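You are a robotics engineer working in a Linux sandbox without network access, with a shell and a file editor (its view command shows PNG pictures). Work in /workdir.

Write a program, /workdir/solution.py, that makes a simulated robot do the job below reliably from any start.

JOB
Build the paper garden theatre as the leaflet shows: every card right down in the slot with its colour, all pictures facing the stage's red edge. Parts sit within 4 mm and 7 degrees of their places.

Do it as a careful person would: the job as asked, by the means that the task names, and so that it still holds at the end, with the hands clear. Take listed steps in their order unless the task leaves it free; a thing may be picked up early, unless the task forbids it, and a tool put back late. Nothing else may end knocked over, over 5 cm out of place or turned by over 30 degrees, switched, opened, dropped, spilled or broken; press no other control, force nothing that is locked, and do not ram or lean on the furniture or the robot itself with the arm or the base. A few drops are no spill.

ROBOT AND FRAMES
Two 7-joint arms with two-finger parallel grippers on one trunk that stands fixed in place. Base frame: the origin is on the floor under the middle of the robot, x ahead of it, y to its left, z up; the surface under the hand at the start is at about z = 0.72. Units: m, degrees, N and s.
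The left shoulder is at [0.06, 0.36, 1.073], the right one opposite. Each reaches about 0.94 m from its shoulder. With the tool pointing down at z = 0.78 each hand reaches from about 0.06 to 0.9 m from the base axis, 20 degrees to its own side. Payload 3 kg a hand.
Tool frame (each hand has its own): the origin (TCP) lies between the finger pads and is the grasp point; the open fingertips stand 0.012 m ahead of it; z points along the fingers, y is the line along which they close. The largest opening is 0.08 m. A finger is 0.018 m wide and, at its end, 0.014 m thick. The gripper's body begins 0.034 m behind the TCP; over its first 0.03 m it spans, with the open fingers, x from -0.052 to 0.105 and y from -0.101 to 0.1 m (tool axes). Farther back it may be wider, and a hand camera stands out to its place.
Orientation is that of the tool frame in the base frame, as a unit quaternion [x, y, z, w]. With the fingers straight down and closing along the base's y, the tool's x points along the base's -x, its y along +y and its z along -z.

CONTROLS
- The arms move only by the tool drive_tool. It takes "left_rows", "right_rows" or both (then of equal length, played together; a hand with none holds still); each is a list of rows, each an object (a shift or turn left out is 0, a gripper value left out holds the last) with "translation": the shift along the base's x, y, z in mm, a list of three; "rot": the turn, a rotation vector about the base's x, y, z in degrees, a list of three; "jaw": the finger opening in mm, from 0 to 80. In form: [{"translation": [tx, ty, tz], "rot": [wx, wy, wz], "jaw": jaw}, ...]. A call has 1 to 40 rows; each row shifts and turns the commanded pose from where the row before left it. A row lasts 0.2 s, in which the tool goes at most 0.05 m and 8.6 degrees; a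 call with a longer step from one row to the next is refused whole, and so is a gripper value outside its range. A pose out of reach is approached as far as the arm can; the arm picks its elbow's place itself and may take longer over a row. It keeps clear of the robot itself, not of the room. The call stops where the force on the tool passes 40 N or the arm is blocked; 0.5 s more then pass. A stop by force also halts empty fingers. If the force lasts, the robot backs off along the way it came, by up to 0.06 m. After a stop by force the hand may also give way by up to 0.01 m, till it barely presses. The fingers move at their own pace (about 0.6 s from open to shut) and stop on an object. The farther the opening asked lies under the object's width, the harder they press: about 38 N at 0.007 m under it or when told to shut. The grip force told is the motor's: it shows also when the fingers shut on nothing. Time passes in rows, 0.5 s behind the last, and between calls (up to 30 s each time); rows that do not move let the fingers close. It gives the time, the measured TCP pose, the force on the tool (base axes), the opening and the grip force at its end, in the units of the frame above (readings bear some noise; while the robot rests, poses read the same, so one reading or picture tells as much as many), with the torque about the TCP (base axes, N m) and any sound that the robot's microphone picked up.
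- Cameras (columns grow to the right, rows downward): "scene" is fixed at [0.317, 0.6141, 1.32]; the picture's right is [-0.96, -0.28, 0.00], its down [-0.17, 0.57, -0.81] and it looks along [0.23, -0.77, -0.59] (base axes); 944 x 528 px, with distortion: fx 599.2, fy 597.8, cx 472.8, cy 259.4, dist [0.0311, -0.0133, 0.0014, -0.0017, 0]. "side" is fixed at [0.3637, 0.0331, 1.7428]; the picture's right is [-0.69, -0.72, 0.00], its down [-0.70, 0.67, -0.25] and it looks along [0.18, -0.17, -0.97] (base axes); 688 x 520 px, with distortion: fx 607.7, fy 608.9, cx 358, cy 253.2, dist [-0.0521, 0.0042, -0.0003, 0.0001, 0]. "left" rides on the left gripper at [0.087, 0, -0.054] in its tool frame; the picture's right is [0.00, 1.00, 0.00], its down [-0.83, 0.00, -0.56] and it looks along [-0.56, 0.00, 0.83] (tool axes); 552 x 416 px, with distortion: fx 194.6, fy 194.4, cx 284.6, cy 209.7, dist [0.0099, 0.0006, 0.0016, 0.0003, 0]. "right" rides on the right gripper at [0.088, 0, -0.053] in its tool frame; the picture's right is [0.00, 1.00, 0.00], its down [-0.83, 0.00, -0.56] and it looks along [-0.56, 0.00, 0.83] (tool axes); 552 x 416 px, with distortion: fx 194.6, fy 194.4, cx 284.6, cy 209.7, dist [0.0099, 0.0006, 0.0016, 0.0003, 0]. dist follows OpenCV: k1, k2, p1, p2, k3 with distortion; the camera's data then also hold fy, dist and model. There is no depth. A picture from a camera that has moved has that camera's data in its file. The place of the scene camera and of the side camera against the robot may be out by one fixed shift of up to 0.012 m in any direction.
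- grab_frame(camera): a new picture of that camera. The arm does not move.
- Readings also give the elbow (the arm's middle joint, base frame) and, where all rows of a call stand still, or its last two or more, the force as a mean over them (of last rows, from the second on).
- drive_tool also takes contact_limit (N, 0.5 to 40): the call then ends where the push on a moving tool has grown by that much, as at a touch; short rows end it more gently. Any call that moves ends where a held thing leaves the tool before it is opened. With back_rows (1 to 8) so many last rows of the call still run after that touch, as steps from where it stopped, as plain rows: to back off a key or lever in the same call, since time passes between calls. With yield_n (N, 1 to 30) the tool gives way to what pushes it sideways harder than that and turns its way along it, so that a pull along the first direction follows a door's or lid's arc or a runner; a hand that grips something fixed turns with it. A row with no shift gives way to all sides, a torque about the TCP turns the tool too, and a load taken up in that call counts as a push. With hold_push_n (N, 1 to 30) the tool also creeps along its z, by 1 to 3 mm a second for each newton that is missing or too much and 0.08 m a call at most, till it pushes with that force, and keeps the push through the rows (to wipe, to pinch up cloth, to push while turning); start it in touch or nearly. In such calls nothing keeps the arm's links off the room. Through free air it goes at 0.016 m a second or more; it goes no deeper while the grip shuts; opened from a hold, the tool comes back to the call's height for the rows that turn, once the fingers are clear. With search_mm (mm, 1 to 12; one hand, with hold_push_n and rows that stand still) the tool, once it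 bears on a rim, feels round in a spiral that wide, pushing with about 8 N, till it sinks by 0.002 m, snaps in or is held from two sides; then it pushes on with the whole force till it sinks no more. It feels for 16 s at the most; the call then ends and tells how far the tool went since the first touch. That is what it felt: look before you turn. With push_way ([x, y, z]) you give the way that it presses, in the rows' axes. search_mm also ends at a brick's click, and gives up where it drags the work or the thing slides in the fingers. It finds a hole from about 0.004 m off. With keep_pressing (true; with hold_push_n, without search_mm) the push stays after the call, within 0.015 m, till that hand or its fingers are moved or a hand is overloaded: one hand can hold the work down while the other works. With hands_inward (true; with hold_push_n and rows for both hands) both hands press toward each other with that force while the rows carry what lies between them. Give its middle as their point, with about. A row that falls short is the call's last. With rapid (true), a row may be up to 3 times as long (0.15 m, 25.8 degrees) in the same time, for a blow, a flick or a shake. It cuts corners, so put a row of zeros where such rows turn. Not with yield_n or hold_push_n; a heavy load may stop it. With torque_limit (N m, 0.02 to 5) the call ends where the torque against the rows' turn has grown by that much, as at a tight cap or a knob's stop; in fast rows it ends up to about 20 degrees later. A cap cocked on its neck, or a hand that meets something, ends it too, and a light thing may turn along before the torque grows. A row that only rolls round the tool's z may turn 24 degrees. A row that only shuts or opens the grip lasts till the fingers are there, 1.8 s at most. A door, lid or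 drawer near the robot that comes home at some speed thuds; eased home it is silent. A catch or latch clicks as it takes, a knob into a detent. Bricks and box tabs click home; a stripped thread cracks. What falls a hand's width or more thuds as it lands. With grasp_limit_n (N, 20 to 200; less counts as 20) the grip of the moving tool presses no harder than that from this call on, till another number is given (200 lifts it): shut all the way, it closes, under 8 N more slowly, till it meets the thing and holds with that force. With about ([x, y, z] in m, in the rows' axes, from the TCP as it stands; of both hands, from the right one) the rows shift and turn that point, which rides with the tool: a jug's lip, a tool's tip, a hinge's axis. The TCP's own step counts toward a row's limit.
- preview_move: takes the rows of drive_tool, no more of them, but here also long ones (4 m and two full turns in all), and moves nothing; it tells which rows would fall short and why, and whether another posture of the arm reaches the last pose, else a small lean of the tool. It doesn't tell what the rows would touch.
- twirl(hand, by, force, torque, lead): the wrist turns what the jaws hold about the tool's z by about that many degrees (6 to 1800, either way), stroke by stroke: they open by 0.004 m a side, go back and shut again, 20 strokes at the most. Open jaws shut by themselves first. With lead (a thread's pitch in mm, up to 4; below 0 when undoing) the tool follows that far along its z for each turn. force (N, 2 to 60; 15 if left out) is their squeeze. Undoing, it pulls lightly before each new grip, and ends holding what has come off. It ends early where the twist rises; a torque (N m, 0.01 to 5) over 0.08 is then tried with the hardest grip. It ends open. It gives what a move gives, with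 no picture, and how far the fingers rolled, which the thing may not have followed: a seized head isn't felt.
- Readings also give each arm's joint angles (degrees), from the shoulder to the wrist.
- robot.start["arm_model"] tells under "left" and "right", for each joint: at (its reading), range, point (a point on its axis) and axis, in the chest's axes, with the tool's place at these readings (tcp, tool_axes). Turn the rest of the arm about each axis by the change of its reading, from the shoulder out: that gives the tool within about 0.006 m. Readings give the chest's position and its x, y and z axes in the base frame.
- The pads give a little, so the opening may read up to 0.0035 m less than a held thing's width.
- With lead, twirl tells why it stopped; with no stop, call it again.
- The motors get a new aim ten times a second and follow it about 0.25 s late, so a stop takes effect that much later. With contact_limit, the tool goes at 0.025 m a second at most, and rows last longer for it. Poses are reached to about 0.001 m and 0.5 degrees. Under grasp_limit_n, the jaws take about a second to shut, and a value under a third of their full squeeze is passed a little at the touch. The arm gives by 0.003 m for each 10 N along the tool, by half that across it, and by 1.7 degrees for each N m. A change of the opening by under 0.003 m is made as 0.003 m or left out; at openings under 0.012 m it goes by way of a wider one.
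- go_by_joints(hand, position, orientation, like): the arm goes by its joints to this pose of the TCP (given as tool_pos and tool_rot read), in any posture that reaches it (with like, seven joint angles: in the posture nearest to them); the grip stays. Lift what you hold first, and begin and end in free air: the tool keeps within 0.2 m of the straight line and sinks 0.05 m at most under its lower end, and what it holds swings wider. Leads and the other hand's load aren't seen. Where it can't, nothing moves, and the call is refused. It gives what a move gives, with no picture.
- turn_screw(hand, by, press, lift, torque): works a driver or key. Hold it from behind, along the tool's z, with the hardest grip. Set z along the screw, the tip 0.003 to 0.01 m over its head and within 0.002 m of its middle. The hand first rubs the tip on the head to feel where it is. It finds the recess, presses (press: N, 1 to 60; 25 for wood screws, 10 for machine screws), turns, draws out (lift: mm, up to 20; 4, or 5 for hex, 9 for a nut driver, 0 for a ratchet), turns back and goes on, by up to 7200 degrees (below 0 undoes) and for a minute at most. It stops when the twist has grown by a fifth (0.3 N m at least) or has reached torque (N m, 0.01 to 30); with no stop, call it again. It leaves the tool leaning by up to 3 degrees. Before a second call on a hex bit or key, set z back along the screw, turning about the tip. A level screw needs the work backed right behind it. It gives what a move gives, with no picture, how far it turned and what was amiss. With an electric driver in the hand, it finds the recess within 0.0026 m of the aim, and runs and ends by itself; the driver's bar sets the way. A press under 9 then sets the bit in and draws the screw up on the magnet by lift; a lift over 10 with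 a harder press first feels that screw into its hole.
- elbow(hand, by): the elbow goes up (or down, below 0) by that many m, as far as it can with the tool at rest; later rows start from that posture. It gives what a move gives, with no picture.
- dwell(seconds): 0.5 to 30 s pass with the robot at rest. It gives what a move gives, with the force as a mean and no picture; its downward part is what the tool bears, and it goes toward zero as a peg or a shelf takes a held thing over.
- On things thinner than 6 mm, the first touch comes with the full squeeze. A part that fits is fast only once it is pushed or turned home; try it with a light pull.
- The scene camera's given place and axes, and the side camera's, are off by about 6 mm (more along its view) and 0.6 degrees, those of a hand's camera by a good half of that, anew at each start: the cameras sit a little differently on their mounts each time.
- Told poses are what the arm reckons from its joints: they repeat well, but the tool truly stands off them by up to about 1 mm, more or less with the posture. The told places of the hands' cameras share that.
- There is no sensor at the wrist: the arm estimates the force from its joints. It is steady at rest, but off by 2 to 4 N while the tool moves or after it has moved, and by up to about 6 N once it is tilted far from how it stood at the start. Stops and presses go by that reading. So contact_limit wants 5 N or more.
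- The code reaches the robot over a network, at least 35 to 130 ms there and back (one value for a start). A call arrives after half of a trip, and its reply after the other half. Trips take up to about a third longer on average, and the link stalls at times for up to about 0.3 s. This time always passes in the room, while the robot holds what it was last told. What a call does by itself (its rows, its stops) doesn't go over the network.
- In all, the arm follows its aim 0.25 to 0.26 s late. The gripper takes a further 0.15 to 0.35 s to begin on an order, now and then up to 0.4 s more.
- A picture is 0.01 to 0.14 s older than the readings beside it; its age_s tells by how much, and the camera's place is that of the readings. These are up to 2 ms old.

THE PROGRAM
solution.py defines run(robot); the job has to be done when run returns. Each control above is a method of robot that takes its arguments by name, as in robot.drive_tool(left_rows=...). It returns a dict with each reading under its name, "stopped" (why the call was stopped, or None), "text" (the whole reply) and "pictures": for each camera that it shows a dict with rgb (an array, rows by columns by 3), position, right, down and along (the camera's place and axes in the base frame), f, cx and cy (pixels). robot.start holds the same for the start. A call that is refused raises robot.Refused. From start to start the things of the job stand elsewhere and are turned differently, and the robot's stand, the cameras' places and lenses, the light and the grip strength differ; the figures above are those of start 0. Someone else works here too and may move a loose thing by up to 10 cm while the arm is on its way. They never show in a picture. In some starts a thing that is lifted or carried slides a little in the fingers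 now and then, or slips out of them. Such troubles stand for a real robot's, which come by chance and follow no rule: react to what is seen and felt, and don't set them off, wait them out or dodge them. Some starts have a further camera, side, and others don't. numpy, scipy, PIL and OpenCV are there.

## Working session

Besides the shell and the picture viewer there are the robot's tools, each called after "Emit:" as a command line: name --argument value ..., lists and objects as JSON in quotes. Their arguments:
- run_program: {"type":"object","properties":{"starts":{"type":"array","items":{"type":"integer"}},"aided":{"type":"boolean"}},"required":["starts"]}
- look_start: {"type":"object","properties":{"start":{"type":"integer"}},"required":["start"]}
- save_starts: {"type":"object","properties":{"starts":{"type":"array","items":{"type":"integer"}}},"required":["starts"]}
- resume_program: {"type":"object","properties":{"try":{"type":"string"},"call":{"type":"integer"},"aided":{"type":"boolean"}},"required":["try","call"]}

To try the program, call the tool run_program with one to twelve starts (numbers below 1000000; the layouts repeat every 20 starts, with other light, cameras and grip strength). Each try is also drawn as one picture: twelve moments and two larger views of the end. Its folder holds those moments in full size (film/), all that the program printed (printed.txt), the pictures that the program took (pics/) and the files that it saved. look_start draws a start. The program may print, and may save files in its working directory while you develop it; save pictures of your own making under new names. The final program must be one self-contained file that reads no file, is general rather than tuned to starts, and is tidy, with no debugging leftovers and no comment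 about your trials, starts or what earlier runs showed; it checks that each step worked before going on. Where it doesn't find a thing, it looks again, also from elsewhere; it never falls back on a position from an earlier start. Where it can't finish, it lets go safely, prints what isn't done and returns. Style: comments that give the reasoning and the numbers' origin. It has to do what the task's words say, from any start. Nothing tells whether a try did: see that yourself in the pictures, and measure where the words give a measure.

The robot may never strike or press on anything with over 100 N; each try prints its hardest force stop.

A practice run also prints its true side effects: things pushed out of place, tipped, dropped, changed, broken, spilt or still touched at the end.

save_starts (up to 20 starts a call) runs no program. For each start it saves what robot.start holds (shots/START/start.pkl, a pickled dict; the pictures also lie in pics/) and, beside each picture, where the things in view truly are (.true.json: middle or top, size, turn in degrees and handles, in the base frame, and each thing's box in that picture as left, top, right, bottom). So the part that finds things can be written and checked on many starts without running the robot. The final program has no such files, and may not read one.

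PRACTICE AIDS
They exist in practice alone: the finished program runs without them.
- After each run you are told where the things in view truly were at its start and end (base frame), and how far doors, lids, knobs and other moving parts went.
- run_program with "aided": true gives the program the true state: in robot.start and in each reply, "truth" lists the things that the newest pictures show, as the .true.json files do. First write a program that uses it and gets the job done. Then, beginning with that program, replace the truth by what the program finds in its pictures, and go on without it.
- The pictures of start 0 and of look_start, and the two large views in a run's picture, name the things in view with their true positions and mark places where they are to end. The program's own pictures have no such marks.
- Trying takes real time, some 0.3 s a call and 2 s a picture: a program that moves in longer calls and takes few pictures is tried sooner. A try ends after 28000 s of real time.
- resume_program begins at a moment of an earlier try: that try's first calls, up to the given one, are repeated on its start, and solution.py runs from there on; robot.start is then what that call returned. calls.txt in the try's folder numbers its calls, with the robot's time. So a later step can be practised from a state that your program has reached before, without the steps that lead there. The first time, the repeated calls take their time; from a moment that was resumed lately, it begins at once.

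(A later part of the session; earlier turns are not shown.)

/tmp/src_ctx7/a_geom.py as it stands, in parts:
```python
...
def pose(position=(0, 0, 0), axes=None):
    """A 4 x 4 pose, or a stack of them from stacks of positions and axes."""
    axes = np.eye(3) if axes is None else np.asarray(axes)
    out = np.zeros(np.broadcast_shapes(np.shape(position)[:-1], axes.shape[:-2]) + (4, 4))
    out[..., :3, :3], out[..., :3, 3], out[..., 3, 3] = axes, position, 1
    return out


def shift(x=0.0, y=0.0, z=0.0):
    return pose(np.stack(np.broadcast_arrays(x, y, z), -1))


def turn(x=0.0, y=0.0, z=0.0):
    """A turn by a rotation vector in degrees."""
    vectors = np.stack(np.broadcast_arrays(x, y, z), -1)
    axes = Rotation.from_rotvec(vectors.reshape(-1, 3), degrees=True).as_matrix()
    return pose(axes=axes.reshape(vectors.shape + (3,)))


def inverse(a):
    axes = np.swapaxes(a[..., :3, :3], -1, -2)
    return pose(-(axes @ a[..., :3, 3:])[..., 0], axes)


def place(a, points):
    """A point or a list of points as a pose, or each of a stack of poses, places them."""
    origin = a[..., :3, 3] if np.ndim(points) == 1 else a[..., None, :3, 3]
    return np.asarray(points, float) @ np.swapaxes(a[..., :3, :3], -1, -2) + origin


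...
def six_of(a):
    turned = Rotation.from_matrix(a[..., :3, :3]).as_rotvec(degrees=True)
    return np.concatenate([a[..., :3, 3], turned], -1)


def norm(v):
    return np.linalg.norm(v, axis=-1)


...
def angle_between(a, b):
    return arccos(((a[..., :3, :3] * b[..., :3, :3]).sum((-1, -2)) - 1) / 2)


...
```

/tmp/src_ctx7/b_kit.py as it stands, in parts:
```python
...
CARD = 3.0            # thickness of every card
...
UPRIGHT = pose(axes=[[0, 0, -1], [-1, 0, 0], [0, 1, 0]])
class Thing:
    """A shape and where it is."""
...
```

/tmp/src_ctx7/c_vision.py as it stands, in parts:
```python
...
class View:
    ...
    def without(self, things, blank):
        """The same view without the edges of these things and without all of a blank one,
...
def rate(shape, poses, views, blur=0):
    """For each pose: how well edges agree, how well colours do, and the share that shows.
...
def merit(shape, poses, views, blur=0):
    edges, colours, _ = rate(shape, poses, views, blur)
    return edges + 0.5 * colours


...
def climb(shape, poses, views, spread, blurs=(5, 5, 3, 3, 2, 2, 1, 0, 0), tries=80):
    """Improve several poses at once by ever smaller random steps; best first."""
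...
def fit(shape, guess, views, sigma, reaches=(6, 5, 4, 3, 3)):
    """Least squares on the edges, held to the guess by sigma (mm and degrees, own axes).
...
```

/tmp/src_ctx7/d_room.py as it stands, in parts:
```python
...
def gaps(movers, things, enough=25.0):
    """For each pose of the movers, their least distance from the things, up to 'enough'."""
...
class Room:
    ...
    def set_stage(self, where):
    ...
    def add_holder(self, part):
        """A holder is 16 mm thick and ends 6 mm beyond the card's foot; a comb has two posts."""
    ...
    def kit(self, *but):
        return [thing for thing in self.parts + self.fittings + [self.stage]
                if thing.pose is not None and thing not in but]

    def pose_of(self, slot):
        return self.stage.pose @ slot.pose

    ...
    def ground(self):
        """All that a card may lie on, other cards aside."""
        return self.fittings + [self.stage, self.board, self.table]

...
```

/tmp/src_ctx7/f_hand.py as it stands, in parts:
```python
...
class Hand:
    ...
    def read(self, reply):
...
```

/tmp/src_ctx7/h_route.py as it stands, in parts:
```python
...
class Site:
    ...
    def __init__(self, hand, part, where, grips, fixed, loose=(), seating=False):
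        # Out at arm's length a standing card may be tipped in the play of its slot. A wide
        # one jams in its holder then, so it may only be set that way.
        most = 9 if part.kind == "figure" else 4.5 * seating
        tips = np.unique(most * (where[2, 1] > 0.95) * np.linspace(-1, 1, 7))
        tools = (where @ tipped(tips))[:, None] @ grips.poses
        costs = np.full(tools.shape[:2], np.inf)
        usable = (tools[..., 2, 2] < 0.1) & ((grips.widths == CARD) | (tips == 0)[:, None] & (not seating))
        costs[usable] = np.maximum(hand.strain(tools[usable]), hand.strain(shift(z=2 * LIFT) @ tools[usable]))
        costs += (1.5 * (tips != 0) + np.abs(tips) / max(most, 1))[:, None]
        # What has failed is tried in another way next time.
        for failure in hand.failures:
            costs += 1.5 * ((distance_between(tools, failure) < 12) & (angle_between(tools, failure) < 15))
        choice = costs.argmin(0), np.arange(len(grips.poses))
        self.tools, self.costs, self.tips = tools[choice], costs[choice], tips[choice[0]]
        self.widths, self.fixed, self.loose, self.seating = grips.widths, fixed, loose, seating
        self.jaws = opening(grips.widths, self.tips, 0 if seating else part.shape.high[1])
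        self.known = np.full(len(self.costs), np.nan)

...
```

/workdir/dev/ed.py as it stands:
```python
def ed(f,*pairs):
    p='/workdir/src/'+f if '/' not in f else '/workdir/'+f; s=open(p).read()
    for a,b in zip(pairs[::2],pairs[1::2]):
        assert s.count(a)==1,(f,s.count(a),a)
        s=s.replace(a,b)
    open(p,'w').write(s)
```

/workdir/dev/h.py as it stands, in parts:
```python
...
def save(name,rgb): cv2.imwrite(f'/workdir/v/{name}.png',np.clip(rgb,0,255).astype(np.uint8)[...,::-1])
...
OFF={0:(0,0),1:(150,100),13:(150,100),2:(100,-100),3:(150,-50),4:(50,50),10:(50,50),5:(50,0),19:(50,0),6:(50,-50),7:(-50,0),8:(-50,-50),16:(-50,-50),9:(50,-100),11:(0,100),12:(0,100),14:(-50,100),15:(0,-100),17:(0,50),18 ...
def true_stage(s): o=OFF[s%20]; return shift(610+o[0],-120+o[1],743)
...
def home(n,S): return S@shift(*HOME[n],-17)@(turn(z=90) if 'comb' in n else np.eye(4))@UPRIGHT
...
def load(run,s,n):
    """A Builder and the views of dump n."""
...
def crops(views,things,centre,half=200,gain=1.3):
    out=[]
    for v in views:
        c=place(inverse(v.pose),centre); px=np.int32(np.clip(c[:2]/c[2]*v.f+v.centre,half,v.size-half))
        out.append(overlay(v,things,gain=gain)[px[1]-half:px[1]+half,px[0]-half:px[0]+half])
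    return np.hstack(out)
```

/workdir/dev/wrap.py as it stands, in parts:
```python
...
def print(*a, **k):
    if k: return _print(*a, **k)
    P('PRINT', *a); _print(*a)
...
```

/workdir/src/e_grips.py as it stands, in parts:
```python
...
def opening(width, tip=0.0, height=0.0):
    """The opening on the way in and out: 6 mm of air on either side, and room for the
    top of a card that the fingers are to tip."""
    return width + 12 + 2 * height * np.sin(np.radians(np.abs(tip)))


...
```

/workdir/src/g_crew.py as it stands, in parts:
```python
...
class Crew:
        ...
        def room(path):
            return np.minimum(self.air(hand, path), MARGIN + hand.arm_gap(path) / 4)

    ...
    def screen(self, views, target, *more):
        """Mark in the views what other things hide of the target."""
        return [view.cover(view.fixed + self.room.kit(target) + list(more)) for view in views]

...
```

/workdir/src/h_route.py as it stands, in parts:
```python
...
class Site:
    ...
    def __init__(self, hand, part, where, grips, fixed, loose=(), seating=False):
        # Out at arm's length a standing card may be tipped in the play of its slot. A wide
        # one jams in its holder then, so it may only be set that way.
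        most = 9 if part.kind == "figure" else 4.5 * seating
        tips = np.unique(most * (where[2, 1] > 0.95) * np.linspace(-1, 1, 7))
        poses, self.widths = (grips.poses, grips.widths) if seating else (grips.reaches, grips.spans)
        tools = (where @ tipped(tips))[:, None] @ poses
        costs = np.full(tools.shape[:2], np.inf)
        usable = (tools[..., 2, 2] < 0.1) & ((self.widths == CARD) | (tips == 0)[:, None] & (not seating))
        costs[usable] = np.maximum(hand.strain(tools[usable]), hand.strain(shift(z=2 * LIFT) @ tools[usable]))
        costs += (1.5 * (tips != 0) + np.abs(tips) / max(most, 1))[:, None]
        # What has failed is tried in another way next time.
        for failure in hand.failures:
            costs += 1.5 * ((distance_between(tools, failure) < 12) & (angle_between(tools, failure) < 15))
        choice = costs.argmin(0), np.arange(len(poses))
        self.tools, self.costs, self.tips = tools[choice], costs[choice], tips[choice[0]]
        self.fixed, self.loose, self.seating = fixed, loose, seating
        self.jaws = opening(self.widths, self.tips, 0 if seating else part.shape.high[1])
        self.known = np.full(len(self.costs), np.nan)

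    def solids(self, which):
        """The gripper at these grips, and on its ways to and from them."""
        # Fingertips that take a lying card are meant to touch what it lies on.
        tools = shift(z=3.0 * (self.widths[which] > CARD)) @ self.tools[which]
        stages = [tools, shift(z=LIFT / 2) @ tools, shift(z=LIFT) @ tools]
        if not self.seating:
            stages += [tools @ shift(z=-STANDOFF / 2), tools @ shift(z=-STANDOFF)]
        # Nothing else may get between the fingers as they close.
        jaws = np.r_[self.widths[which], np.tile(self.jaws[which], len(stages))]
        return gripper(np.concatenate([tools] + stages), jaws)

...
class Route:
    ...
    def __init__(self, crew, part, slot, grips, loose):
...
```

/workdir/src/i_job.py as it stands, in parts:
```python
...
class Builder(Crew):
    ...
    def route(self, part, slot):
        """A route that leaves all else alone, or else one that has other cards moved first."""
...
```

View /workdir/v/a.png

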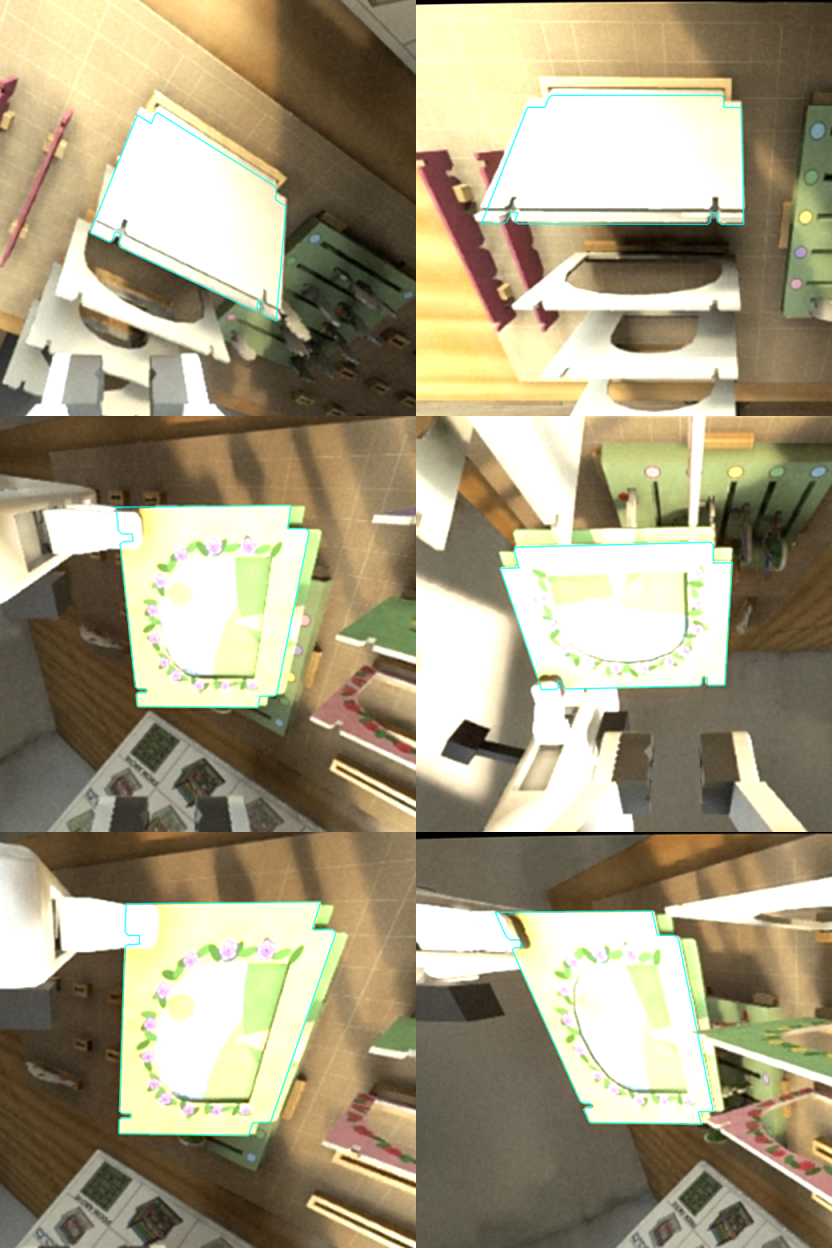

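```bash
cd /workdir && cat > /tmp/q.py <<'EOF'
exec(open('dev/h.py').read())
d='runs/026_start163/'
for n in range(98,114):
    f=glob.glob(d+f'm{n:03d}_*')[0]; D=pickle.load(open(f,'rb'))
    print(n,f[-12:],D.get('part'),[(t['name'][5:9],*(1000*np.array(t['centre'])-D['stage'][:3,3]).round().astype(int).tolist(),t['tilt']) for t in D['truth'] if 'arch' in t['name'] or 'back' in t['name']])
EOF
python3 /tmp/q.py;  awk -F'[][ ]' '$2>=775 && $2<=820' runs/026_start163/log.txt | cut -c1-250; awk '$1>=795 && $1<=830' runs/026_start163/joints.txt | cut -c1-170
```

```text
98 _measure.pkl rose [('back', 82, 200, 38, 0), ('arch', -92, 200, 38, 0), ('arch', 24, 200, 38, 0), ('arch', -150, 200, 38, 0), ('arch', -34, 200, 38, 0)]
99 99_route.pkl gate [('back', 82, 200, 38, 0), ('arch', -92, 200, 38, 0), ('arch', 24, 200, 38, 0), ('arch', -150, 200, 38, 0), ('arch', -34, 200, 38, 0)]
100 _measure.pkl gate [('back', 82, 200, 38, 0), ('arch', -92, 200, 38, 0), ('arch', 24, 200, 38, 0), ('arch', -150, 200, 38, 0), ('arch', -34, 200, 38, 0)]
101 01_route.pkl gate [('back', 82, 200, 38, 0), ('arch', -92, 200, 38, 0), ('arch', 24, 200, 38, 0), ('arch', -150, 200, 38, 0), ('arch', -34, 200, 38, 0)]
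102 _measure.pkl gate [('back', 82, 200, 38, 0), ('arch', -92, 200, 38, 0), ('arch', 24, 200, 38, 0), ('arch', -150, 200, 38, 0), ('arch', -34, 200, 38, 0)]
103 register.pkl None [('back', 82, 200, 38, 0), ('arch', -92, 200, 38, 0), ('arch', 24, 200, 38, 0), ('arch', -150, 200, 38, 0), ('arch', -34, 200, 38, 0)]
104 _measure.pkl gate [('back', 82, 200, 38, 0), ('arch', -92, 200, 38, 0), ('arch', 24, 200, 38, 0), ('arch', -150, 200, 38, 0), ('arch', -34, 200, 38, 0)]
105 05_route.pkl backdrop [('back', 82, 200, 38, 0), ('arch', -92, 200, 38, 0), ('arch', 24, 200, 38, 0), ('arch', -150, 200, 38, 0), ('arch', -34, 200, 38, 0)]
106 _measure.pkl backdrop [('back', 82, 200, 38, 0), ('arch', -92, 200, 38, 0), ('arch', 24, 200, 38, 0), ('arch', -150, 200, 38, 0), ('arch', -34, 200, 38, 0)]
107 07_route.pkl backdrop [('back', 82, 200, 38, 0), ('arch', -92, 200, 38, 0), ('arch', 24, 200, 38, 0), ('arch', -150, 200, 38, 0), ('arch', -34, 200, 38, 0)]
108 _measure.pkl backdrop [('back', 82, 200, 38, 0), ('arch', -92, 200, 38, 0), ('arch', 24, 200, 38, 0), ('arch', -150, 200, 38, 0), ('arch', -34, 200, 38, 0)]
109 register.pkl None [('back', 53, 199, 39, 32), ('arch', -92, 200, 37, 0), ('arch', 22, 200, 38, 2), ('arch', -150, 200, 37, 0), ('arch', -34, 200, 37, 0)]
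110 110_spot.pkl backdrop [('back', 53, 199, 39, 32), ('arch', -92, 200, 37, 0), ('arch', 22, 200, 38, 2), ('arch', -150, 200, 37, 0), ('arch', -34, 200, 37, 0)]
111 _measure.pkl backdrop [('back', 53, 199, 39, 32), ('arch', -92, 200, 37, 0), ('arch', 22, 200, 38, 2), ('arch', -150, 200, 37, 0), ('arch', -34, 200, 37, 0)]
112 12_route.pkl backdrop [('back', 53, 199, 39, 32), ('arch', -92, 200, 37, 0), ('arch', 22, 200, 38, 2), ('arch', -150, 200, 37, 0), ('arch', -34, 200, 37, 0)]
113 _measure.pkl backdrop [('back', 53, 199, 39, 32), ('arch', -92, 200, 37, 0), ('arch', 22, 200, 38, 2), ('arch', -150, 200, 37, 0), ('arch', -34, 200, 37, 0)]
[778 1377s 1889r]   lift [ 0.2 -1.   0.9] [-0.1 -0.9  0.3]
[778 1377s 1889r]   took gate jaw 3.0 [ 0.6  0.  -0.4  0.  -0.3  0. ] [-15.6, 50.7, 17.0, 87.1, -18.4, 44.9, -81.4] err [-0.4  0.7  1.2] true yaw -90.0 tilt 0 z [0.751, 0.797]
[782 1383s 1906r]   register 103 True [759.79, -170.04, 744.11, -0.05, -0.02, 0.07] [0.2, 0.2, -0.0, 0.0, 0.0, -0.0] e0.80
[787 1390s 1927r]   sink 0.9 [ 0.3 -0.1] [-0.2, -0.5, 0.7] err [0.  0.7 1. ] true yaw -90.0 tilt 1 z [0.731, 0.777]
[795 1399s 1936r]   measure 104 gate [-0.1 -0.3 -0.  -0.   0.   0. ] e0.73 c0.54 v0.92 [1.02, 0.65] err [-0.2  1.   0.8] true yaw -90.0 tilt 0 z [0.73, 0.776]
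[795 1399s 1936r] HOME gate None
[795 1399s 1938r] route backdrop left(-46,103) z[ 0.9 -0.5  0. ] w3 k0 > right(15,106) z[-0.3 -0.9  0. ] w3 k0 T0 105 blockers [] 2cpu
[803 1419s 1947r]   measure 106 backdrop [-0.6  1.2 -2.5  0.  -1.8 -0. ] e0.72 c0.23 v0.76 [0.81, 0.67] err [ 0.3 -0.4  2.5] true yaw -90.0 tilt 0 z [0.726, 0.839]
[803 1419s 1948r] route backdrop left(-61,97) z[ 0.7 -0.7  0. ] w3 k0 > right(31,106) z[-0.5 -0.9  0. ] w3 k0 T0 107 blockers [] 0cpu
[808 1427s 1952r]   measure 108 backdrop [-0.   0.1 -0.1 -0.   0.   0. ] e0.72 c0.23 v0.77 [0.81, 0.67, 0.23] err [ 0.4 -0.4  2.5] true yaw -90.0 tilt 0 z [0.726, 0.839]
[815 1442s 1965r]   lift [-1.6 -0.2  0.6] [-1.  -1.1  0.2]
[815 1442s 1965r]   took backdrop jaw 3.0 [-0.3  0.  -0.2  0.  -0.   0. ] [2.6, 72.5, 19.5, 44.6, 30.2, 60.9, -96.5] err [ 0.1 -0.5  2.5] true yaw -90.0 tilt 0 z [0.751, 0.864]
[816 1442s 1968r] INJECT backdrop
[817 1445s 1969r] PRINT the backdrop slipped out of the left hand; looking again
796 d r 605.0 -277.0 950.0 -0.386 0.923 0.001 0.0 -8.9 10.1 17.8 125.4 -4.2 45.0 -33.8 -1.6 -1.8 -0.2
797 d r 421.0 -449.0 1070.0 -0.001 1.0 -0.002 0.0 -20.6 -31.6 6.3 149.5 3.5 61.8 -16.9 -0.1 -1.0 1.2
798 d l 605.0 238.0 981.0 0.256 0.963 -0.063 0.061 28.9 5.7 -17.9 127.8 14.3 41.0 -29.0 -2.6 0.3 0.8
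799 d l 794.0 24.0 891.0 0.491 0.854 -0.091 0.149 26.3 52.2 -5.0 70.2 23.4 43.8 -51.1 -0.9 -0.9 -0.1
801 d l 802.0 2.0 890.0 0.125 0.973 0.038 0.191 45.8 58.1 -28.2 67.9 16.0 39.6 8.4 -0.7 0.6 0.3
802 d l 809.0 -20.0 889.0 -0.242 0.908 0.09 0.33 58.4 72.6 -50.2 58.3 12.6 44.9 66.4 -1.3 0.6 0.8
804 d l 819.0 29.0 885.0 0.077 0.976 0.009 0.203 42.9 58.4 -27.2 68.7 19.6 36.2 9.2 0.3 -1.4 0.4
805 d l 830.0 79.0 879.0 0.396 0.892 -0.132 0.176 18.3 55.0 -0.5 67.8 27.0 41.2 -47.8 0.4 -1.9 -0.1
806 d l 842.0 131.0 874.0 0.653 0.654 -0.27 0.271 -1.4 66.2 19.0 52.4 31.6 61.3 -99.3 -0.9 -2.1 0.1
807 d l 842.0 130.0 863.0 0.652 0.655 -0.269 0.271 -1.2 67.5 19.0 51.6 31.5 60.9 -99.5 -0.4 0.6 1.4
809 d l 842.0 126.0 861.0 0.652 0.655 -0.269 0.271 -0.7 68.1 19.0 50.8 31.4 60.8 -99.2 -1.6 -0.2 0.6
810 d l 842.0 96.0 828.0 0.655 0.65 -0.271 0.273 2.5 75.1 19.5 43.0 30.4 60.5 -98.4 -0.3 0.5 0.6
811 d l 842.0 90.0 825.0 0.652 0.654 -0.273 0.27 3.2 76.0 19.3 41.6 30.2 60.6 -97.2 -0.8 -0.2 1.5
812 d l 842.0 90.0 825.0 0.652 0.654 -0.273 0.27 3.2 76.0 19.3 41.6 30.2 60.7 -97.2 -0.9 -0.3 1.5
813 d l 842.0 91.0 825.0 0.652 0.654 -0.272 0.27 3.2 76.0 19.3 41.7 30.2 60.6 -97.3 -1.7 0.6 1.5
814 d l 842.0 91.0 852.0 0.652 0.654 -0.273 0.27 2.6 72.3 19.5 44.7 30.2 61.0 -96.4 -0.9 -1.6 -0.4
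815 d l 842.0 91.0 850.0 0.652 0.654 -0.273 0.27 2.6 72.5 19.5 44.6 30.2 60.9 -96.5 -1.0 -1.1 0.2
817 d l 842.0 90.0 946.0 0.652 0.654 -0.272 0.271 1.3 62.7 20.0 49.2 29.8 64.3 -92.2 -1.2 -0.5 1.3
818 d l 842.0 91.0 971.0 0.652 0.654 -0.272 0.271 1.3 61.1 20.1 48.6 29.5 65.9 -90.7 -0.1 -0.6 -0.2
819 d l 842.0 91.0 971.0 0.652 0.654 -0.272 0.271 1.3 61.1 20.1 48.6 29.5 65.9 -90.7 -0.1 -0.7 0.0
820 d l 842.0 90.0 980.0 0.652 0.654 -0.272 0.271 1.3 60.7 20.1 48.3 29.4 66.5 -90.2 -1.0 -0.9 0.2
821 d l 674.0 -140.0 980.0 0.696 0.697 -0.121 0.124 31.0 44.2 7.8 70.5 13.1 54.1 -60.4 0.9 -0.3 2.1
822 d l 673.0 -140.0 939.0 0.696 0.696 -0.123 0.125 30.8 46.8 8.3 72.2 13.3 50.0 -61.7 -1.2 -0.6 2.0
824 d l 678.0 -184.0 939.0 0.494 0.856 -0.077 0.129 41.8 51.5 -2.2 64.1 10.1 48.4 -24.9 -0.4 0.0 0.9
825 d l 681.0 -226.0 940.0 0.255 0.952 -0.048 0.165 50.5 60.1 -12.7 51.0 7.7 50.4 12.1 -1.6 -0.6 1.0
827 d l 737.0 50.0 973.0 0.255 0.952 -0.048 0.165 35.3 31.9 -12.6 95.1 14.9 34.7 -15.1 -1.3 -0.3 0.9
829 d l 857.0 145.0 973.0 0.491 0.853 -0.086 0.152 13.0 52.8 -1.0 56.4 18.1 58.2 -55.2 -1.5 0.2 2.0
```

```bash
cd /workdir && grep -n -A7 -E "yellow arch slipped" runs/025_start146/log.txt | grep -E "measure|route" | cut -c1-220;  grep -n -A9 -E "(backdrop|green arch) slipped" runs/026_start167/log.txt | grep -E "measure|route"| cut -c1-220; cat > /tmp/q.py <<'EOF'
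exec(open('dev/h.py').read())
def desc(r): return '>'.join(f"{h.hand.name[0]}({h.grip[0,3]:.0f},{h.grip[1,3]:.0f},w{h.span:.0f})"+f'k{angle_between(h.grip,h.reach):.0f}' for h in r.holds)+(f'T{r.tip:.0f}' if r.tip else '')+str([b.name for b in r.blockers])
B,views,part,D=load(26,163,113); part.pose=D['out']; B.screen(views,part)
for d in (0,-3,-6,-8,-9,-11):
    w=D['out']@shift(y=d); w2=fit(part.shape,w,views,(5,5,5,5,5,5),(3,3,3))[0]
    print(d,merit(part.shape,np.array([w,w2]),views,1),six_of(inverse(D['out'])@w2), gaps([Thing('',part.shape,w[None])],B.room.ground()),gaps([Thing('',part.shape,w[None])],B.room.kit(part)))
part.pose=D['out']@shift(y=-8.5); B.tasks=[(part,part.seat)]
r=B.route(part,part.seat); print(desc(r),(part.pose@r.holds[0].reach)[:3,2])
a=crops(views,[part],place(part.pose,part.shape.middle),260)
B,views,part,D=load(26,167,73); print(D.get('part'),len(views)); 
t=[t for t in D['truth'] if 'gate' in t['name']]; print(t)
c=1000*np.array(t[0]['centre']); b=crops(views,[],c,130)
b=np.vstack([b[:,:780],b[:,780:]]); b=cv2.resize(b,(1040,693))
save('a',np.vstack([a,b]))
EOF
python3 /tmp/q.py; awk -F'[][ ]' '$2>=484 && $2<=560' runs/026_start167/log.txt | cut -c1-250
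```

```text
163-[656 1120s 1503r]   measure 96 yellow arch [-0.5  0.4  1.2 -1.  -0.5 -0.2] e0.36 c0.68 v0.91 [0.4, 0.23, 0.19, 0.42, 0.49, 0.57, 0.63, 0.55] err [ 0.8 -0.3  1.1] true yaw -90.0 tilt 28 z [0.738, 0.839]
164-[660 1126s 1507r]   measure 97 yellow arch [  -1.9  116.     2.5   -0.4    1.8 -178.5] e0.40 c0.68 v0.92 [0.4, 0.25, 0.19, 0.44, 0.49, 0.57, 0.64, 0.66] err [ 0.7 -0.2  1.2] true yaw -90.0 tilt 28 z [0.738, 0.839]
165-[660 1126s 1511r] route yellow arch right(61,109) z[ 0. -1.  0.] w3 t-0 T0 98 blockers [] 3cpu
166-[664 1135s 1517r]   measure 99 yellow arch [-0.4 -0.5  0.6  0.1 -0.7 -0.4] e0.77 c0.69 v0.96 [1.11, 0.95] err [ 0.3 -0.1  0.4] true yaw -90.0 tilt 28 z [0.738, 0.839]
167-[667 1140s 1520r]   measure 100 yellow arch [-0.   0.1  0.1  0.1  0.3  0. ] e0.79 c0.69 v0.95 [1.1, 1.0, 0.12] err [ 0.2 -0.1  0.4] true yaw -90.0 tilt 28 z [0.738, 0.839]
187-[847 1646s 1831r]   measure 118 backdrop [ 2.5 -1.5 -0.4  0.3 -0.3  2.1] e0.37 c0.60 v0.95 [0.07, 0.55, 0.21, 0.09, 0.42, 0.05, 0.74, 0.59] err [0.1 0.3 1. ] true yaw -93.0 tilt 28 z [0.737, 0.846]
188-[847 1646s 1832r] route backdrop right(46,88) z[ 0. -1.  0.] w3 k0 T0 119 blockers [] 1cpu
209-[939 1823s 1979r]   measure 129 green arch [-0.3 -0.2  0.2 -0.   0.3 -0.3] e0.47 c0.49 v0.76 [0.05, 0.57, 0.34, 0.54, 0.21, 0.37, 0.68, 0.44] err [ 0.4 -0.5  0.9] true yaw -90.0 tilt 20 z [0.726, 0.833]
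210-[944 1832s 1986r]   measure 130 green arch [  1.  109.5  -0.1   0.3  -0.9 180. ] e0.46 c0.52 v0.75 [0.05, 0.57, 0.34, 0.53, 0.21, 0.37, 0.54, 0.72] err [ 0.3 -0.5  1. ] true yaw -90.0 tilt 20 z [0.726, 0.833]
211-[948 1839s 1993r]   measure 131 green arch NONE e0.13 c0.36 v0.72 [0.22, 0.03, 0.06, 0.01, 0.14, 0.56, 0.1, 0.21] err [  39.6 -155.7   17.3] true yaw -90.0 tilt 20 z [0.726, 0.833]
212-[954 1846s 1998r]   measure 132 green arch NONE e0.08 c0.37 v0.79 [0.22, 0.24, 0.02, 0.09, 0.16, 0.51, 0.16, 0.09] err [  85.  -167.5   64.9] true yaw -90.0 tilt 20 z [0.726, 0.833]
213-[954 1846s 2000r] route green arch right(53,109) z[ 0. -1.  0.] w3 k0 T0 133 blockers [] 2cpu
0 [1.08 1.08] [-0.   -0.    0.03 -0.01  0.    0.  ] [6.08] [-1.36]
-3 [0.81 1.05] [-0.07 -1.28  0.28 -0.26 -0.05 -0.09] [3.6] [-1.36]
-6 [0.86 1.08] [-0.46 -7.28  3.13 -2.24 -0.24 -0.34] [1.13] [-1.34]
-8 [0.76 1.04] [-0.48 -7.7   2.6  -1.77 -0.23 -0.38] [-0.52] [-1.46]
-9 [0.77 0.83] [  0.35 -10.35  -1.44   0.94   0.     0.2 ] [-1.32] [-1.32]
-11 [0.77 0.82] [  0.37 -10.74  -1.31   0.88   0.01   0.22] [-2.44] [-2.44]
r(38,106,w14)k35[] [-0.02  0.13 -0.99]
gate 6
[{'name': 'card gate', 'centre': [0.52, -0.16, 0.766], 'size': [0.032, 0.003, 0.046], 'yaw': -90.0, 'tilt': 12, 'foot_top_z': [0.743, 0.789]}]
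[485 869s 1115r] INJECT gate
[486 872s 1115r] PRINT the gate slipped out of the right hand; looking again
[492 879s 1122r]   register 72 True [559.07, -120.96, 743.97, -0.03, 0.09, -0.06] [-0.2, 0.1, -0.2, 0.0, -0.0, -0.0] e0.78
[509 909s 1161r]   spot 73 gate [0.52, 0.52, 0.52, 0.52, 0.52] err [-22.  192.7 -16.4] true yaw -90.0 tilt 12 z [0.743, 0.789]
[515 939s 1177r]   measure 74 gate NONE e0.30 c-0.05 v0.87 [0.01, 0.07, 0.19, 0.6, 0.0, -0.02, 0.01, -0.01] err [-22.  192.7 -16.4] true yaw -90.0 tilt 12 z [0.743, 0.789]
[521 947s 1185r]   measure 75 gate NONE e0.32 c-0.04 v0.78 [0.0, 0.02, 0.23, 0.57, 0.0, -0.0, 0.01, -0.01] err [-11.5 189.8 -30.5] true yaw -90.0 tilt 12 z [0.743, 0.789]
[527 955s 1192r]   measure 76 gate NONE e0.23 c-0.05 v0.87 [0.03, 0.07, 0.16, 0.57, 0.0, -0.02, 0.01, -0.01] err [-18.4 182.2 -20.5] true yaw -90.0 tilt 12 z [0.743, 0.789]
[533 963s 1199r]   measure 77 gate NONE e0.20 c-0.06 v0.88 [0.01, 0.06, 0.25, 0.58, 0.0, -0.01, -0.06, 0.01] err [-20.3 187.1 -18.5] true yaw -90.0 tilt 12 z [0.743, 0.789]
[549 987s 1236r]   spot 78 gate [0.46, 0.46, 0.46, 0.46, 0.46] err [ 89.3 163.7 -35.1] true yaw -90.0 tilt 12 z [0.743, 0.789]
[557 1018s 1252r]   measure 79 gate NONE e0.46 c-0.03 v0.95 [0.26, 0.25, 0.25, 0.53, 0.6, 0.22, -0.05, 0.2] err [ 90.1 162.8 -34.5] true yaw -90.0 tilt 12 z [0.743, 0.789]
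```

View /workdir/v/a.png

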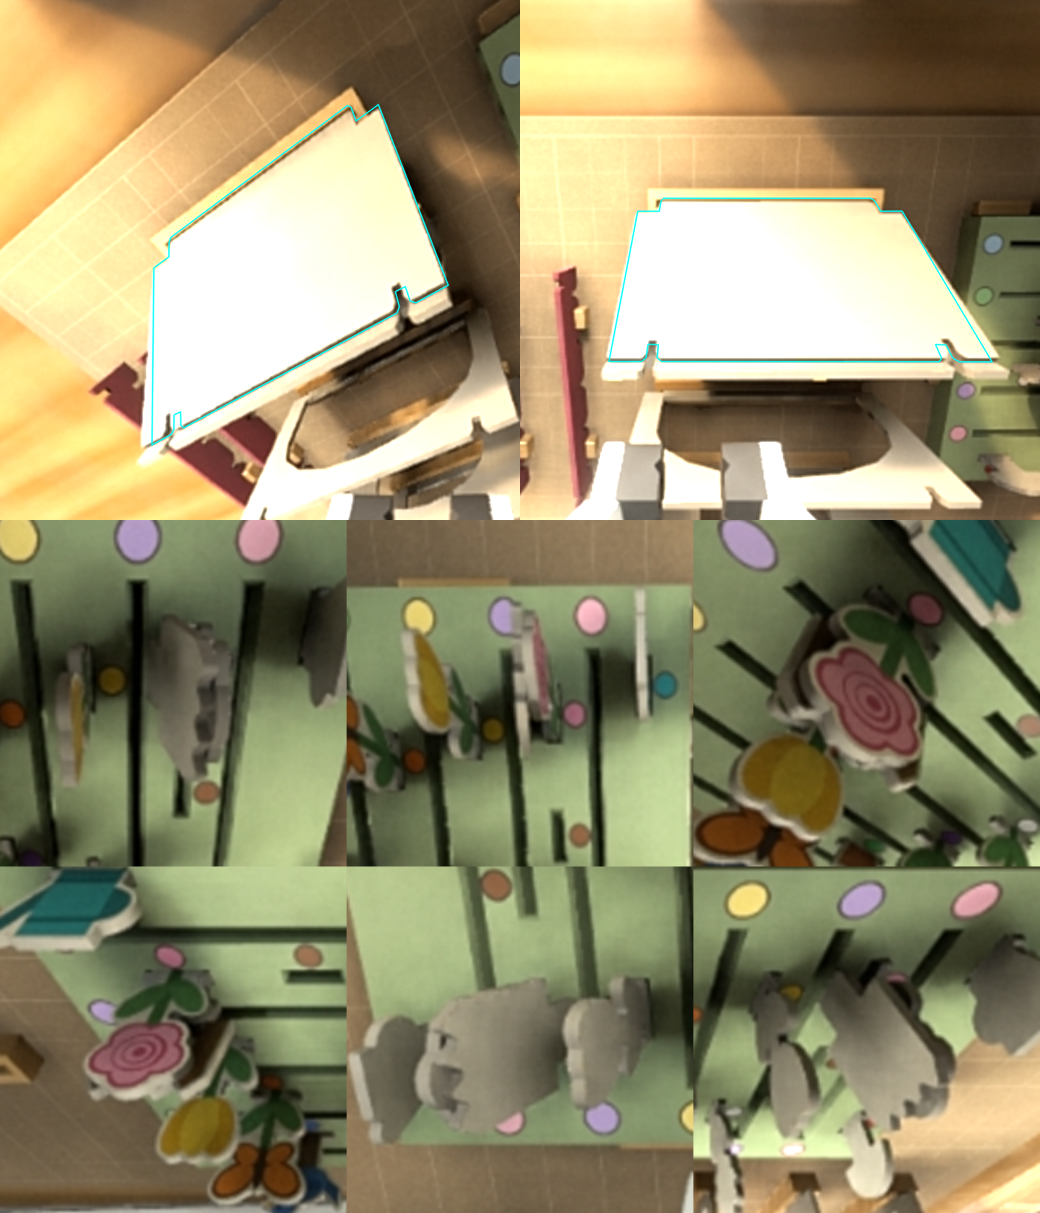

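```bash
cd /workdir && cat > /tmp/e4.py <<'EOF'
exec(open('dev/ed.py').read())
ed('h_route.py',
'''        poses, self.widths = (grips.poses, grips.widths) if seating else (grips.reaches, grips.spans)
''',
'''        poses, self.spans = (grips.poses, grips.widths) if seating else (grips.reaches, grips.spans)
''',
'''((self.widths == CARD) | (tips == 0)[:, None] & (not seating))''',
'''((self.spans == CARD) | (tips == 0)[:, None] & (not seating))''',
'''        self.fixed, self.loose, self.seating = fixed, loose, seating
        self.jaws = opening(self.widths,''',
'''        self.widths, self.fixed, self.loose, self.seating = grips.widths, fixed, loose, seating
        self.jaws = opening(self.spans,''',
'''shift(z=3.0 * (self.widths[which] > CARD))''','''shift(z=3.0 * (self.spans[which] > CARD))''')
EOF
python3 /tmp/e4.py; cat > dev/t29.py <<'EOF'
exec(open('dev/h.py').read())
# synthetic: a wide card leaning on its neighbour in the holders
class R: start=pickle.load(open('shots/0/start.pkl','rb'))
def desc(r): return '>'.join(f"{h.hand.name[0]}({h.grip[0,3]:.0f},{h.grip[1,3]:.0f},w{h.span:.0f})"+f'k{angle_between(h.grip,h.reach):.0f}' for h in r.holds)+(f'T{r.tip:.0f}' if r.tip else '')+str([b.name for b in r.blockers])
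B=Builder(R); parts=B.room.parts
for s in map(int,sys.argv[1:]):
  for name,foot,z,tilt in (('backdrop',83,-7,32),('backdrop',62,-17,19),('green arch',-92,-7,30),('green arch',-92,-7,-30),('yellow arch',24,-7,30)):
    S=true_stage(s); B.room.__init__(); B.room.parts=parts
    for p in parts: p.pose=None
    B.room.set_stage(S)
    for p in parts: p.pose=home(p.name,S); B.room.add_holder(p)
    for p in parts:
        if p.name==name: break
        p.pose=B.room.pose_of(p.seat)
    p.pose=S@shift(foot,201,z+1)@turn(y=-tilt)@UPRIGHT; B.tasks=[(p,p.seat)]; t=time.time()
    try:
        r=B.route(p,p.seat); o=desc(r)+' z'+str((p.pose@r.holds[0].reach)[:3,2])
        if r.blockers:
            q=r.blockers[-1]; B.tasks.append((q,q.seat))
            try: o+=' then '+desc(B.route(q,q.seat))
            except Trouble: o+=' then NONE'
    except Trouble as e: o='NONE'
    print(s,OFF[s],name,tilt,gaps([Thing('',p.shape,p.pose[None])],[q for q in parts if q is not p]),o,round(time.time()-t),flush=True)
EOF
export OMP_NUM_THREADS=1; (timeout 550 python3 dev/t29.py 0 3 8 > /tmp/t_0.txt 2>&1 &) ; timeout 550 python3 dev/t29.py 1 9 14 > /tmp/t_1.txt 2>&1; sleep 15; cat /tmp/t_0.txt /tmp/t_1.txt | cut -c1-200
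```

```text
0 (0, 0) backdrop 32 [-1.23] r(69,97,w3)k0['yellow arch'] z[ 0.26  0.87 -0.42] then NONE 26
0 (0, 0) backdrop 19 [-1.44] r(0,109,w3)k0['yellow arch'] z[ 0.33  0.   -0.95] then NONE 15
0 (0, 0) green arch 30 [-1.36] r(0,109,w3)k0['purple arch'] z[ 0.5   0.   -0.87] then NONE 22
0 (0, 0) green arch -30 [-1.36] r(0,109,w8)k20['pink arch'] z[-0.17  0.   -0.98] then NONE 24
0 (0, 0) yellow arch 30 [-1.36] l(-58,51,w28)k0>r(23,112,w3)k0[] z[-0.64  0.   -0.77] 10
3 (150, -50) backdrop 32 [-1.23] r(69,100,w3)k0['yellow arch'] z[ 0.26  0.87 -0.42] then NONE 14
3 (150, -50) backdrop 19 [-1.44] r(8,109,w3)k0['yellow arch'] z[ 0.33  0.   -0.95] then NONE 9
3 (150, -50) green arch 30 [-1.36] r(0,109,w3)k0['purple arch'] z[ 0.5   0.   -0.87] then NONE 15
3 (150, -50) green arch -30 [-1.36] r(31,109,w8)k20['pink arch'] z[-0.17  0.   -0.98] then NONE 16
3 (150, -50) yellow arch 30 [-1.36] r(69,103,w3)k0['pink arch'] z[ 0.35  0.71 -0.61] then NONE 19
8 (-50, -50) backdrop 32 [-1.23] r(69,97,w3)k0['yellow arch'] z[ 0.26  0.87 -0.42] then NONE 26
8 (-50, -50) backdrop 19 [-1.44] r(0,109,w3)k0['yellow arch'] z[ 0.33  0.   -0.95] then NONE 16
8 (-50, -50) green arch 30 [-1.36] r(0,109,w3)k0['purple arch'] z[ 0.5   0.   -0.87] then NONE 17
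8 (-50, -50) green arch -30 [-1.36] r(0,109,w8)k20['pink arch'] z[-0.17  0.   -0.98] then NONE 22
8 (-50, -50) yellow arch 30 [-1.36] l(-58,51,w28)k0>r(69,109,w3)k0[] z[-0.64  0.   -0.77] 11
1 (150, 100) backdrop 32 [-1.23] r(69,100,w3)k0['yellow arch'] z[ 0.26  0.87 -0.42] then NONE 14
1 (150, 100) backdrop 19 [-1.44] l(-61,109,w3)k0['yellow arch'] z[ 0.28 -0.5  -0.82] then NONE 9
1 (150, 100) green arch 30 [-1.36] r(38,109,w3)k0['purple arch'] z[ 0.5   0.   -0.87] then NONE 21
1 (150, 100) green arch -30 [-1.36] l(-69,112,w3)k0['pink arch'] z[-0.43 -0.5  -0.75] then NONE 18
1 (150, 100) yellow arch 30 [-1.36] r(69,103,w3)k0['pink arch'] z[ 0.35  0.71 -0.61] then NONE 17
9 (50, -100) backdrop 32 [-1.23] r(69,97,w3)k0['yellow arch'] z[ 0.26  0.87 -0.42] then NONE 23
9 (50, -100) backdrop 19 [-1.44] r(0,109,w3)k0['yellow arch'] z[ 0.33  0.   -0.95] then NONE 15
9 (50, -100) green arch 30 [-1.36] r(0,109,w3)k0['purple arch'] z[ 0.5   0.   -0.87] then NONE 18
9 (50, -100) green arch -30 [-1.36] r(0,109,w8)k20['pink arch'] z[-0.17  0.   -0.98] then NONE 22
9 (50, -100) yellow arch 30 [-1.36] l(-69,64,w17)k50>r(8,109,w3)k0[] z[-0.5  -0.56 -0.66] 9
14 (-50, 100) backdrop 32 [-1.23] l(0,103,w11)k20['yellow arch'] z[ 0.21 -0.   -0.98] then NONE 26
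14 (-50, 100) backdrop 19 [-1.44] l(0,109,w3)k0['yellow arch'] z[ 0.33  0.   -0.95] then NONE 17
14 (-50, 100) green arch 30 [-1.36] r(0,109,w3)k0['purple arch'] z[ 0.5   0.   -0.87] then NONE 19
14 (-50, 100) green arch -30 [-1.36] l(0,109,w8)k20['pink arch'] z[-0.17  0.   -0.98] then NONE 23
14 (-50, 100) yellow arch 30 [-1.36] l(-58,51,w28)k0>r(23,112,w3)k0[] z[-0.64  0.   -0.77] 10
```

```bash
cd /workdir && cat dev/t26.py; cat > /tmp/q.py <<'EOF'
exec(open('dev/h.py').read())
B,views,part,D=load(26,167,73); room=B.room; part.last=D['last']
print('centre',D['centre'],'truth (520,-160,766)')
S=room.stage.pose
w=shift(520,-160,766)@turn(y=-12)@UPRIGHT@pose(-part.shape.middle)
B.screen(views,part); fresh=[v.without(room.kit(part),room.leaflet) for v in views]
for V_ in (views,fresh):
    P,m=climb(part.shape,[w]*3,V_,1.0,(2,1,0,0))
    print(six_of(inverse(w)@P[0]),[rate(part.shape,P[:1],V_,b) for b in (5,3,0)],[merit(part.shape,P[:1],[v],0) for v in V_])
g=D['guess']; print('false',place(inverse(S)@g,part.shape.middle),[rate(part.shape,g[None],fresh,b) for b in (5,3,0)],[merit(part.shape,g[None],[v],0) for v in fresh])
part.pose=P[0]; a=crops(views,[part],place(P[0],part.shape.middle),100); part.pose=g; b=crops(views,[part],place(g,part.shape.middle),100)
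save('a',np.vstack([a,b]))
import re
print('--- last vs truth')
for d in sorted(glob.glob('runs/02[3-6]_*')+glob.glob('runs/019_*')):
    L_=open(d+'/log.txt').read().split('\n'); inj=False
    for i,l in enumerate(L_):
        if 'INJECT' in l: inj=True
        if 'slipped out' in l:
            n=next((int(re.search(r'spot (\d+)',x)[1]) for x in L_[i:] if ' spot ' in x),None)
            if n:
                D=pickle.load(open(glob.glob(d+f'/m{n:03d}_*')[0],'rb')); key=D['part'].split()[-1]
                T=[1000*np.array(t['centre']) for t in D['truth'] if key in t['name']]
                if T and key not in('arch','comb'): print(d[5:],D['part'],'inj' if inj else 'nat',(T[0]-D['centre']).round(),round(norm((T[0]-D['centre'])[:2])))
            inj=False
EOF
python3 /tmp/q.py
```

```text
exec(open('dev/h.py').read())
# replay of real hunts: every spot dump whose part was in reach of the centre
import re
jobs=[]
for d in sorted(glob.glob('runs/02[3-9]_*')+glob.glob('runs/019_*')):
    prev=None
    for l in open(d+'/log.txt'):
        if 'slipped out' in l and 'PRINT' in l: prev=l
        m=re.search(r'spot (\d+) ([a-z ]+) \[',l)
        if m and prev: jobs.append((int(d[5:8]),int(d.split('start')[1]),int(m[1]),l)); prev=None
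for k,(run,s,n,l) in enumerate(jobs):
    if k%2!=int(sys.argv[1]): continue
    B,views,part,D=load(run,s,n); part.last=D['last']; t=time.time()
    views=[v.without(B.room.kit(part),B.room.leaflet) for v in B.screen(views,part)]
    h,m=B.room.spot_fallen(part,D['centre'],views); sh=part.shape
    T=[t for t in D['truth'] if part.name.split()[-1] in t['name']]
    best=best_apart(sh,h,m,4,sh.span/3); ms=merit(sh,best,views)
    off=[round(min([norm(1000*np.array(t['centre'])-place(b,sh.middle)) for t in T] or [-1])) for b in best]
    print(run,s,n,part.name,'off',off,ms.round(2),'tilt',round(arccos(best[0][2,1])),l[l.find('tilt'):][:8].strip(),'was',re.search(r'\[(\d\.\d+)',l)[1],f't{time.time()-t:.0f}',flush=True)
centre [ 514.54 -121.06  845.06] truth (520,-160,766)
[ 0.46  0.49  0.04 -0.17 -1.31 -0.51] [(array([0.37], dtype=float32), array([0.63], dtype=float32), array([0.59], dtype=float32)), (array([0.34], dtype=float32), array([0.63], dtype=float32), array([0.59], dtype=float32)), (array([0.39], dtype=float32), array([0.63], dtype=float32), array([0.59], dtype=float32))] [array([0.48], dtype=float32), array([0.16], dtype=float32), array([0.34], dtype=float32), array([0.38], dtype=float32), array([0.6], dtype=float32), array([0.65], dtype=float32)]
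[ 0.87  0.32  0.62 -1.87  1.12  0.39] [(array([0.14], dtype=float32), array([0.66], dtype=float32), array([0.56], dtype=float32)), (array([0.14], dtype=float32), array([0.66], dtype=float32), array([0.56], dtype=float32)), (array([0.17], dtype=float32), array([0.66], dtype=float32), array([0.55], dtype=float32))] [array([0.43], dtype=float32), array([0.04], dtype=float32), array([0.2], dtype=float32), array([0.11], dtype=float32), array([0.49], dtype=float32), array([0.39], dtype=float32)]
false [-61.23 153.62   5.66] [(array([0.65], dtype=float32), array([0.01], dtype=float32), array([0.77], dtype=float32)), (array([0.58], dtype=float32), array([0.01], dtype=float32), array([0.77], dtype=float32)), (array([0.52], dtype=float32), array([0.01], dtype=float32), array([0.77], dtype=float32))] [array([0.01], dtype=float32), array([0.07], dtype=float32), array([0.19], dtype=float32), array([0.6], dtype=float32), array([0.], dtype=float32), array([-0.02], dtype=float32)]
--- last vs truth
019_start100 daisy nat [-15. -13. -92.] 20
019_start100 daisy nat [  0.   2. -39.] 2
023_start108 daisy nat [  17.  -34. -106.] 38
023_start108 toadstool nat [  7. -16. -64.] 18
023_start108 toadstool nat [   0.    0. -153.] 0
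023_start116 toadstool nat [ -1.   0. -75.] 1
023_start118 gate nat [  0.  -0. -95.] 0
023_start118 backdrop nat [ 23.  -0. -66.] 23
024_start120 butterfly inj [-19. -54. -46.] 57
024_start120 lupin inj [-20. -49. -95.] 53
024_start120 backdrop inj [  1.  -1. -96.] 1
024_start125 bird inj [-42. -71. -69.] 83
024_start125 tulip inj [-35. -57. -76.] 67
024_start125 daisy inj [ -59.  -59. -110.] 84
024_start125 toadstool nat [  15.   -7. -111.] 16
024_start125 gate inj [ 17. -77. -78.] 79
024_start129 daisy inj [-23. -52. -76.] 57
024_start129 rose inj [ -4. -59. -95.] 59
024_start129 gate inj [ 15. -51. -96.] 53
024_start129 backdrop inj [  0.   3. -96.] 3
024_start131 butterfly inj [-21. -44. -64.] 49
024_start131 tulip inj [-27. -58. -74.] 64
024_start131 toadstool inj [ 15. -56. -74.] 58
024_start131 rose inj [  0.  -0. -75.] 0
025_start146 watering can nat [  2. -15. -82.] 16
025_start154 daisy nat [  4.  -5. -91.] 6
026_start160 butterfly inj [  8. -58. -59.] 59
026_start160 watering can inj [  3. -64. -74.] 64
026_start163 butterfly inj [-27. -73. -46.] 78
026_start163 tulip inj [-40. -54. -75.] 67
026_start163 daisy inj [-29. -42. -84.] 51
026_start163 rose inj [ -1. -38. -88.] 38
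026_start163 backdrop inj [ -29.   -0. -122.] 29
026_start164 lupin inj [ -44.  -29. -126.] 53
026_start164 toadstool inj [  1.   0. -45.] 1
026_start164 backdrop inj [  1.   2. -94.] 2
026_start167 butterfly inj [-25. -46. -57.] 52
026_start167 gate inj [  5. -39. -79.] 39
026_start167 backdrop inj [-16.  77. -86.] 79
026_start169 backdrop inj [  2.  -1. -97.] 2
026_start177 bird inj [-64. -57. -85.] 86
026_start177 rose inj [ 11. -23. -87.] 26
026_start177 gate inj [ -25.   -2. -109.] 25
026_start177 backdrop inj [   2.   41. -121.] 41
```

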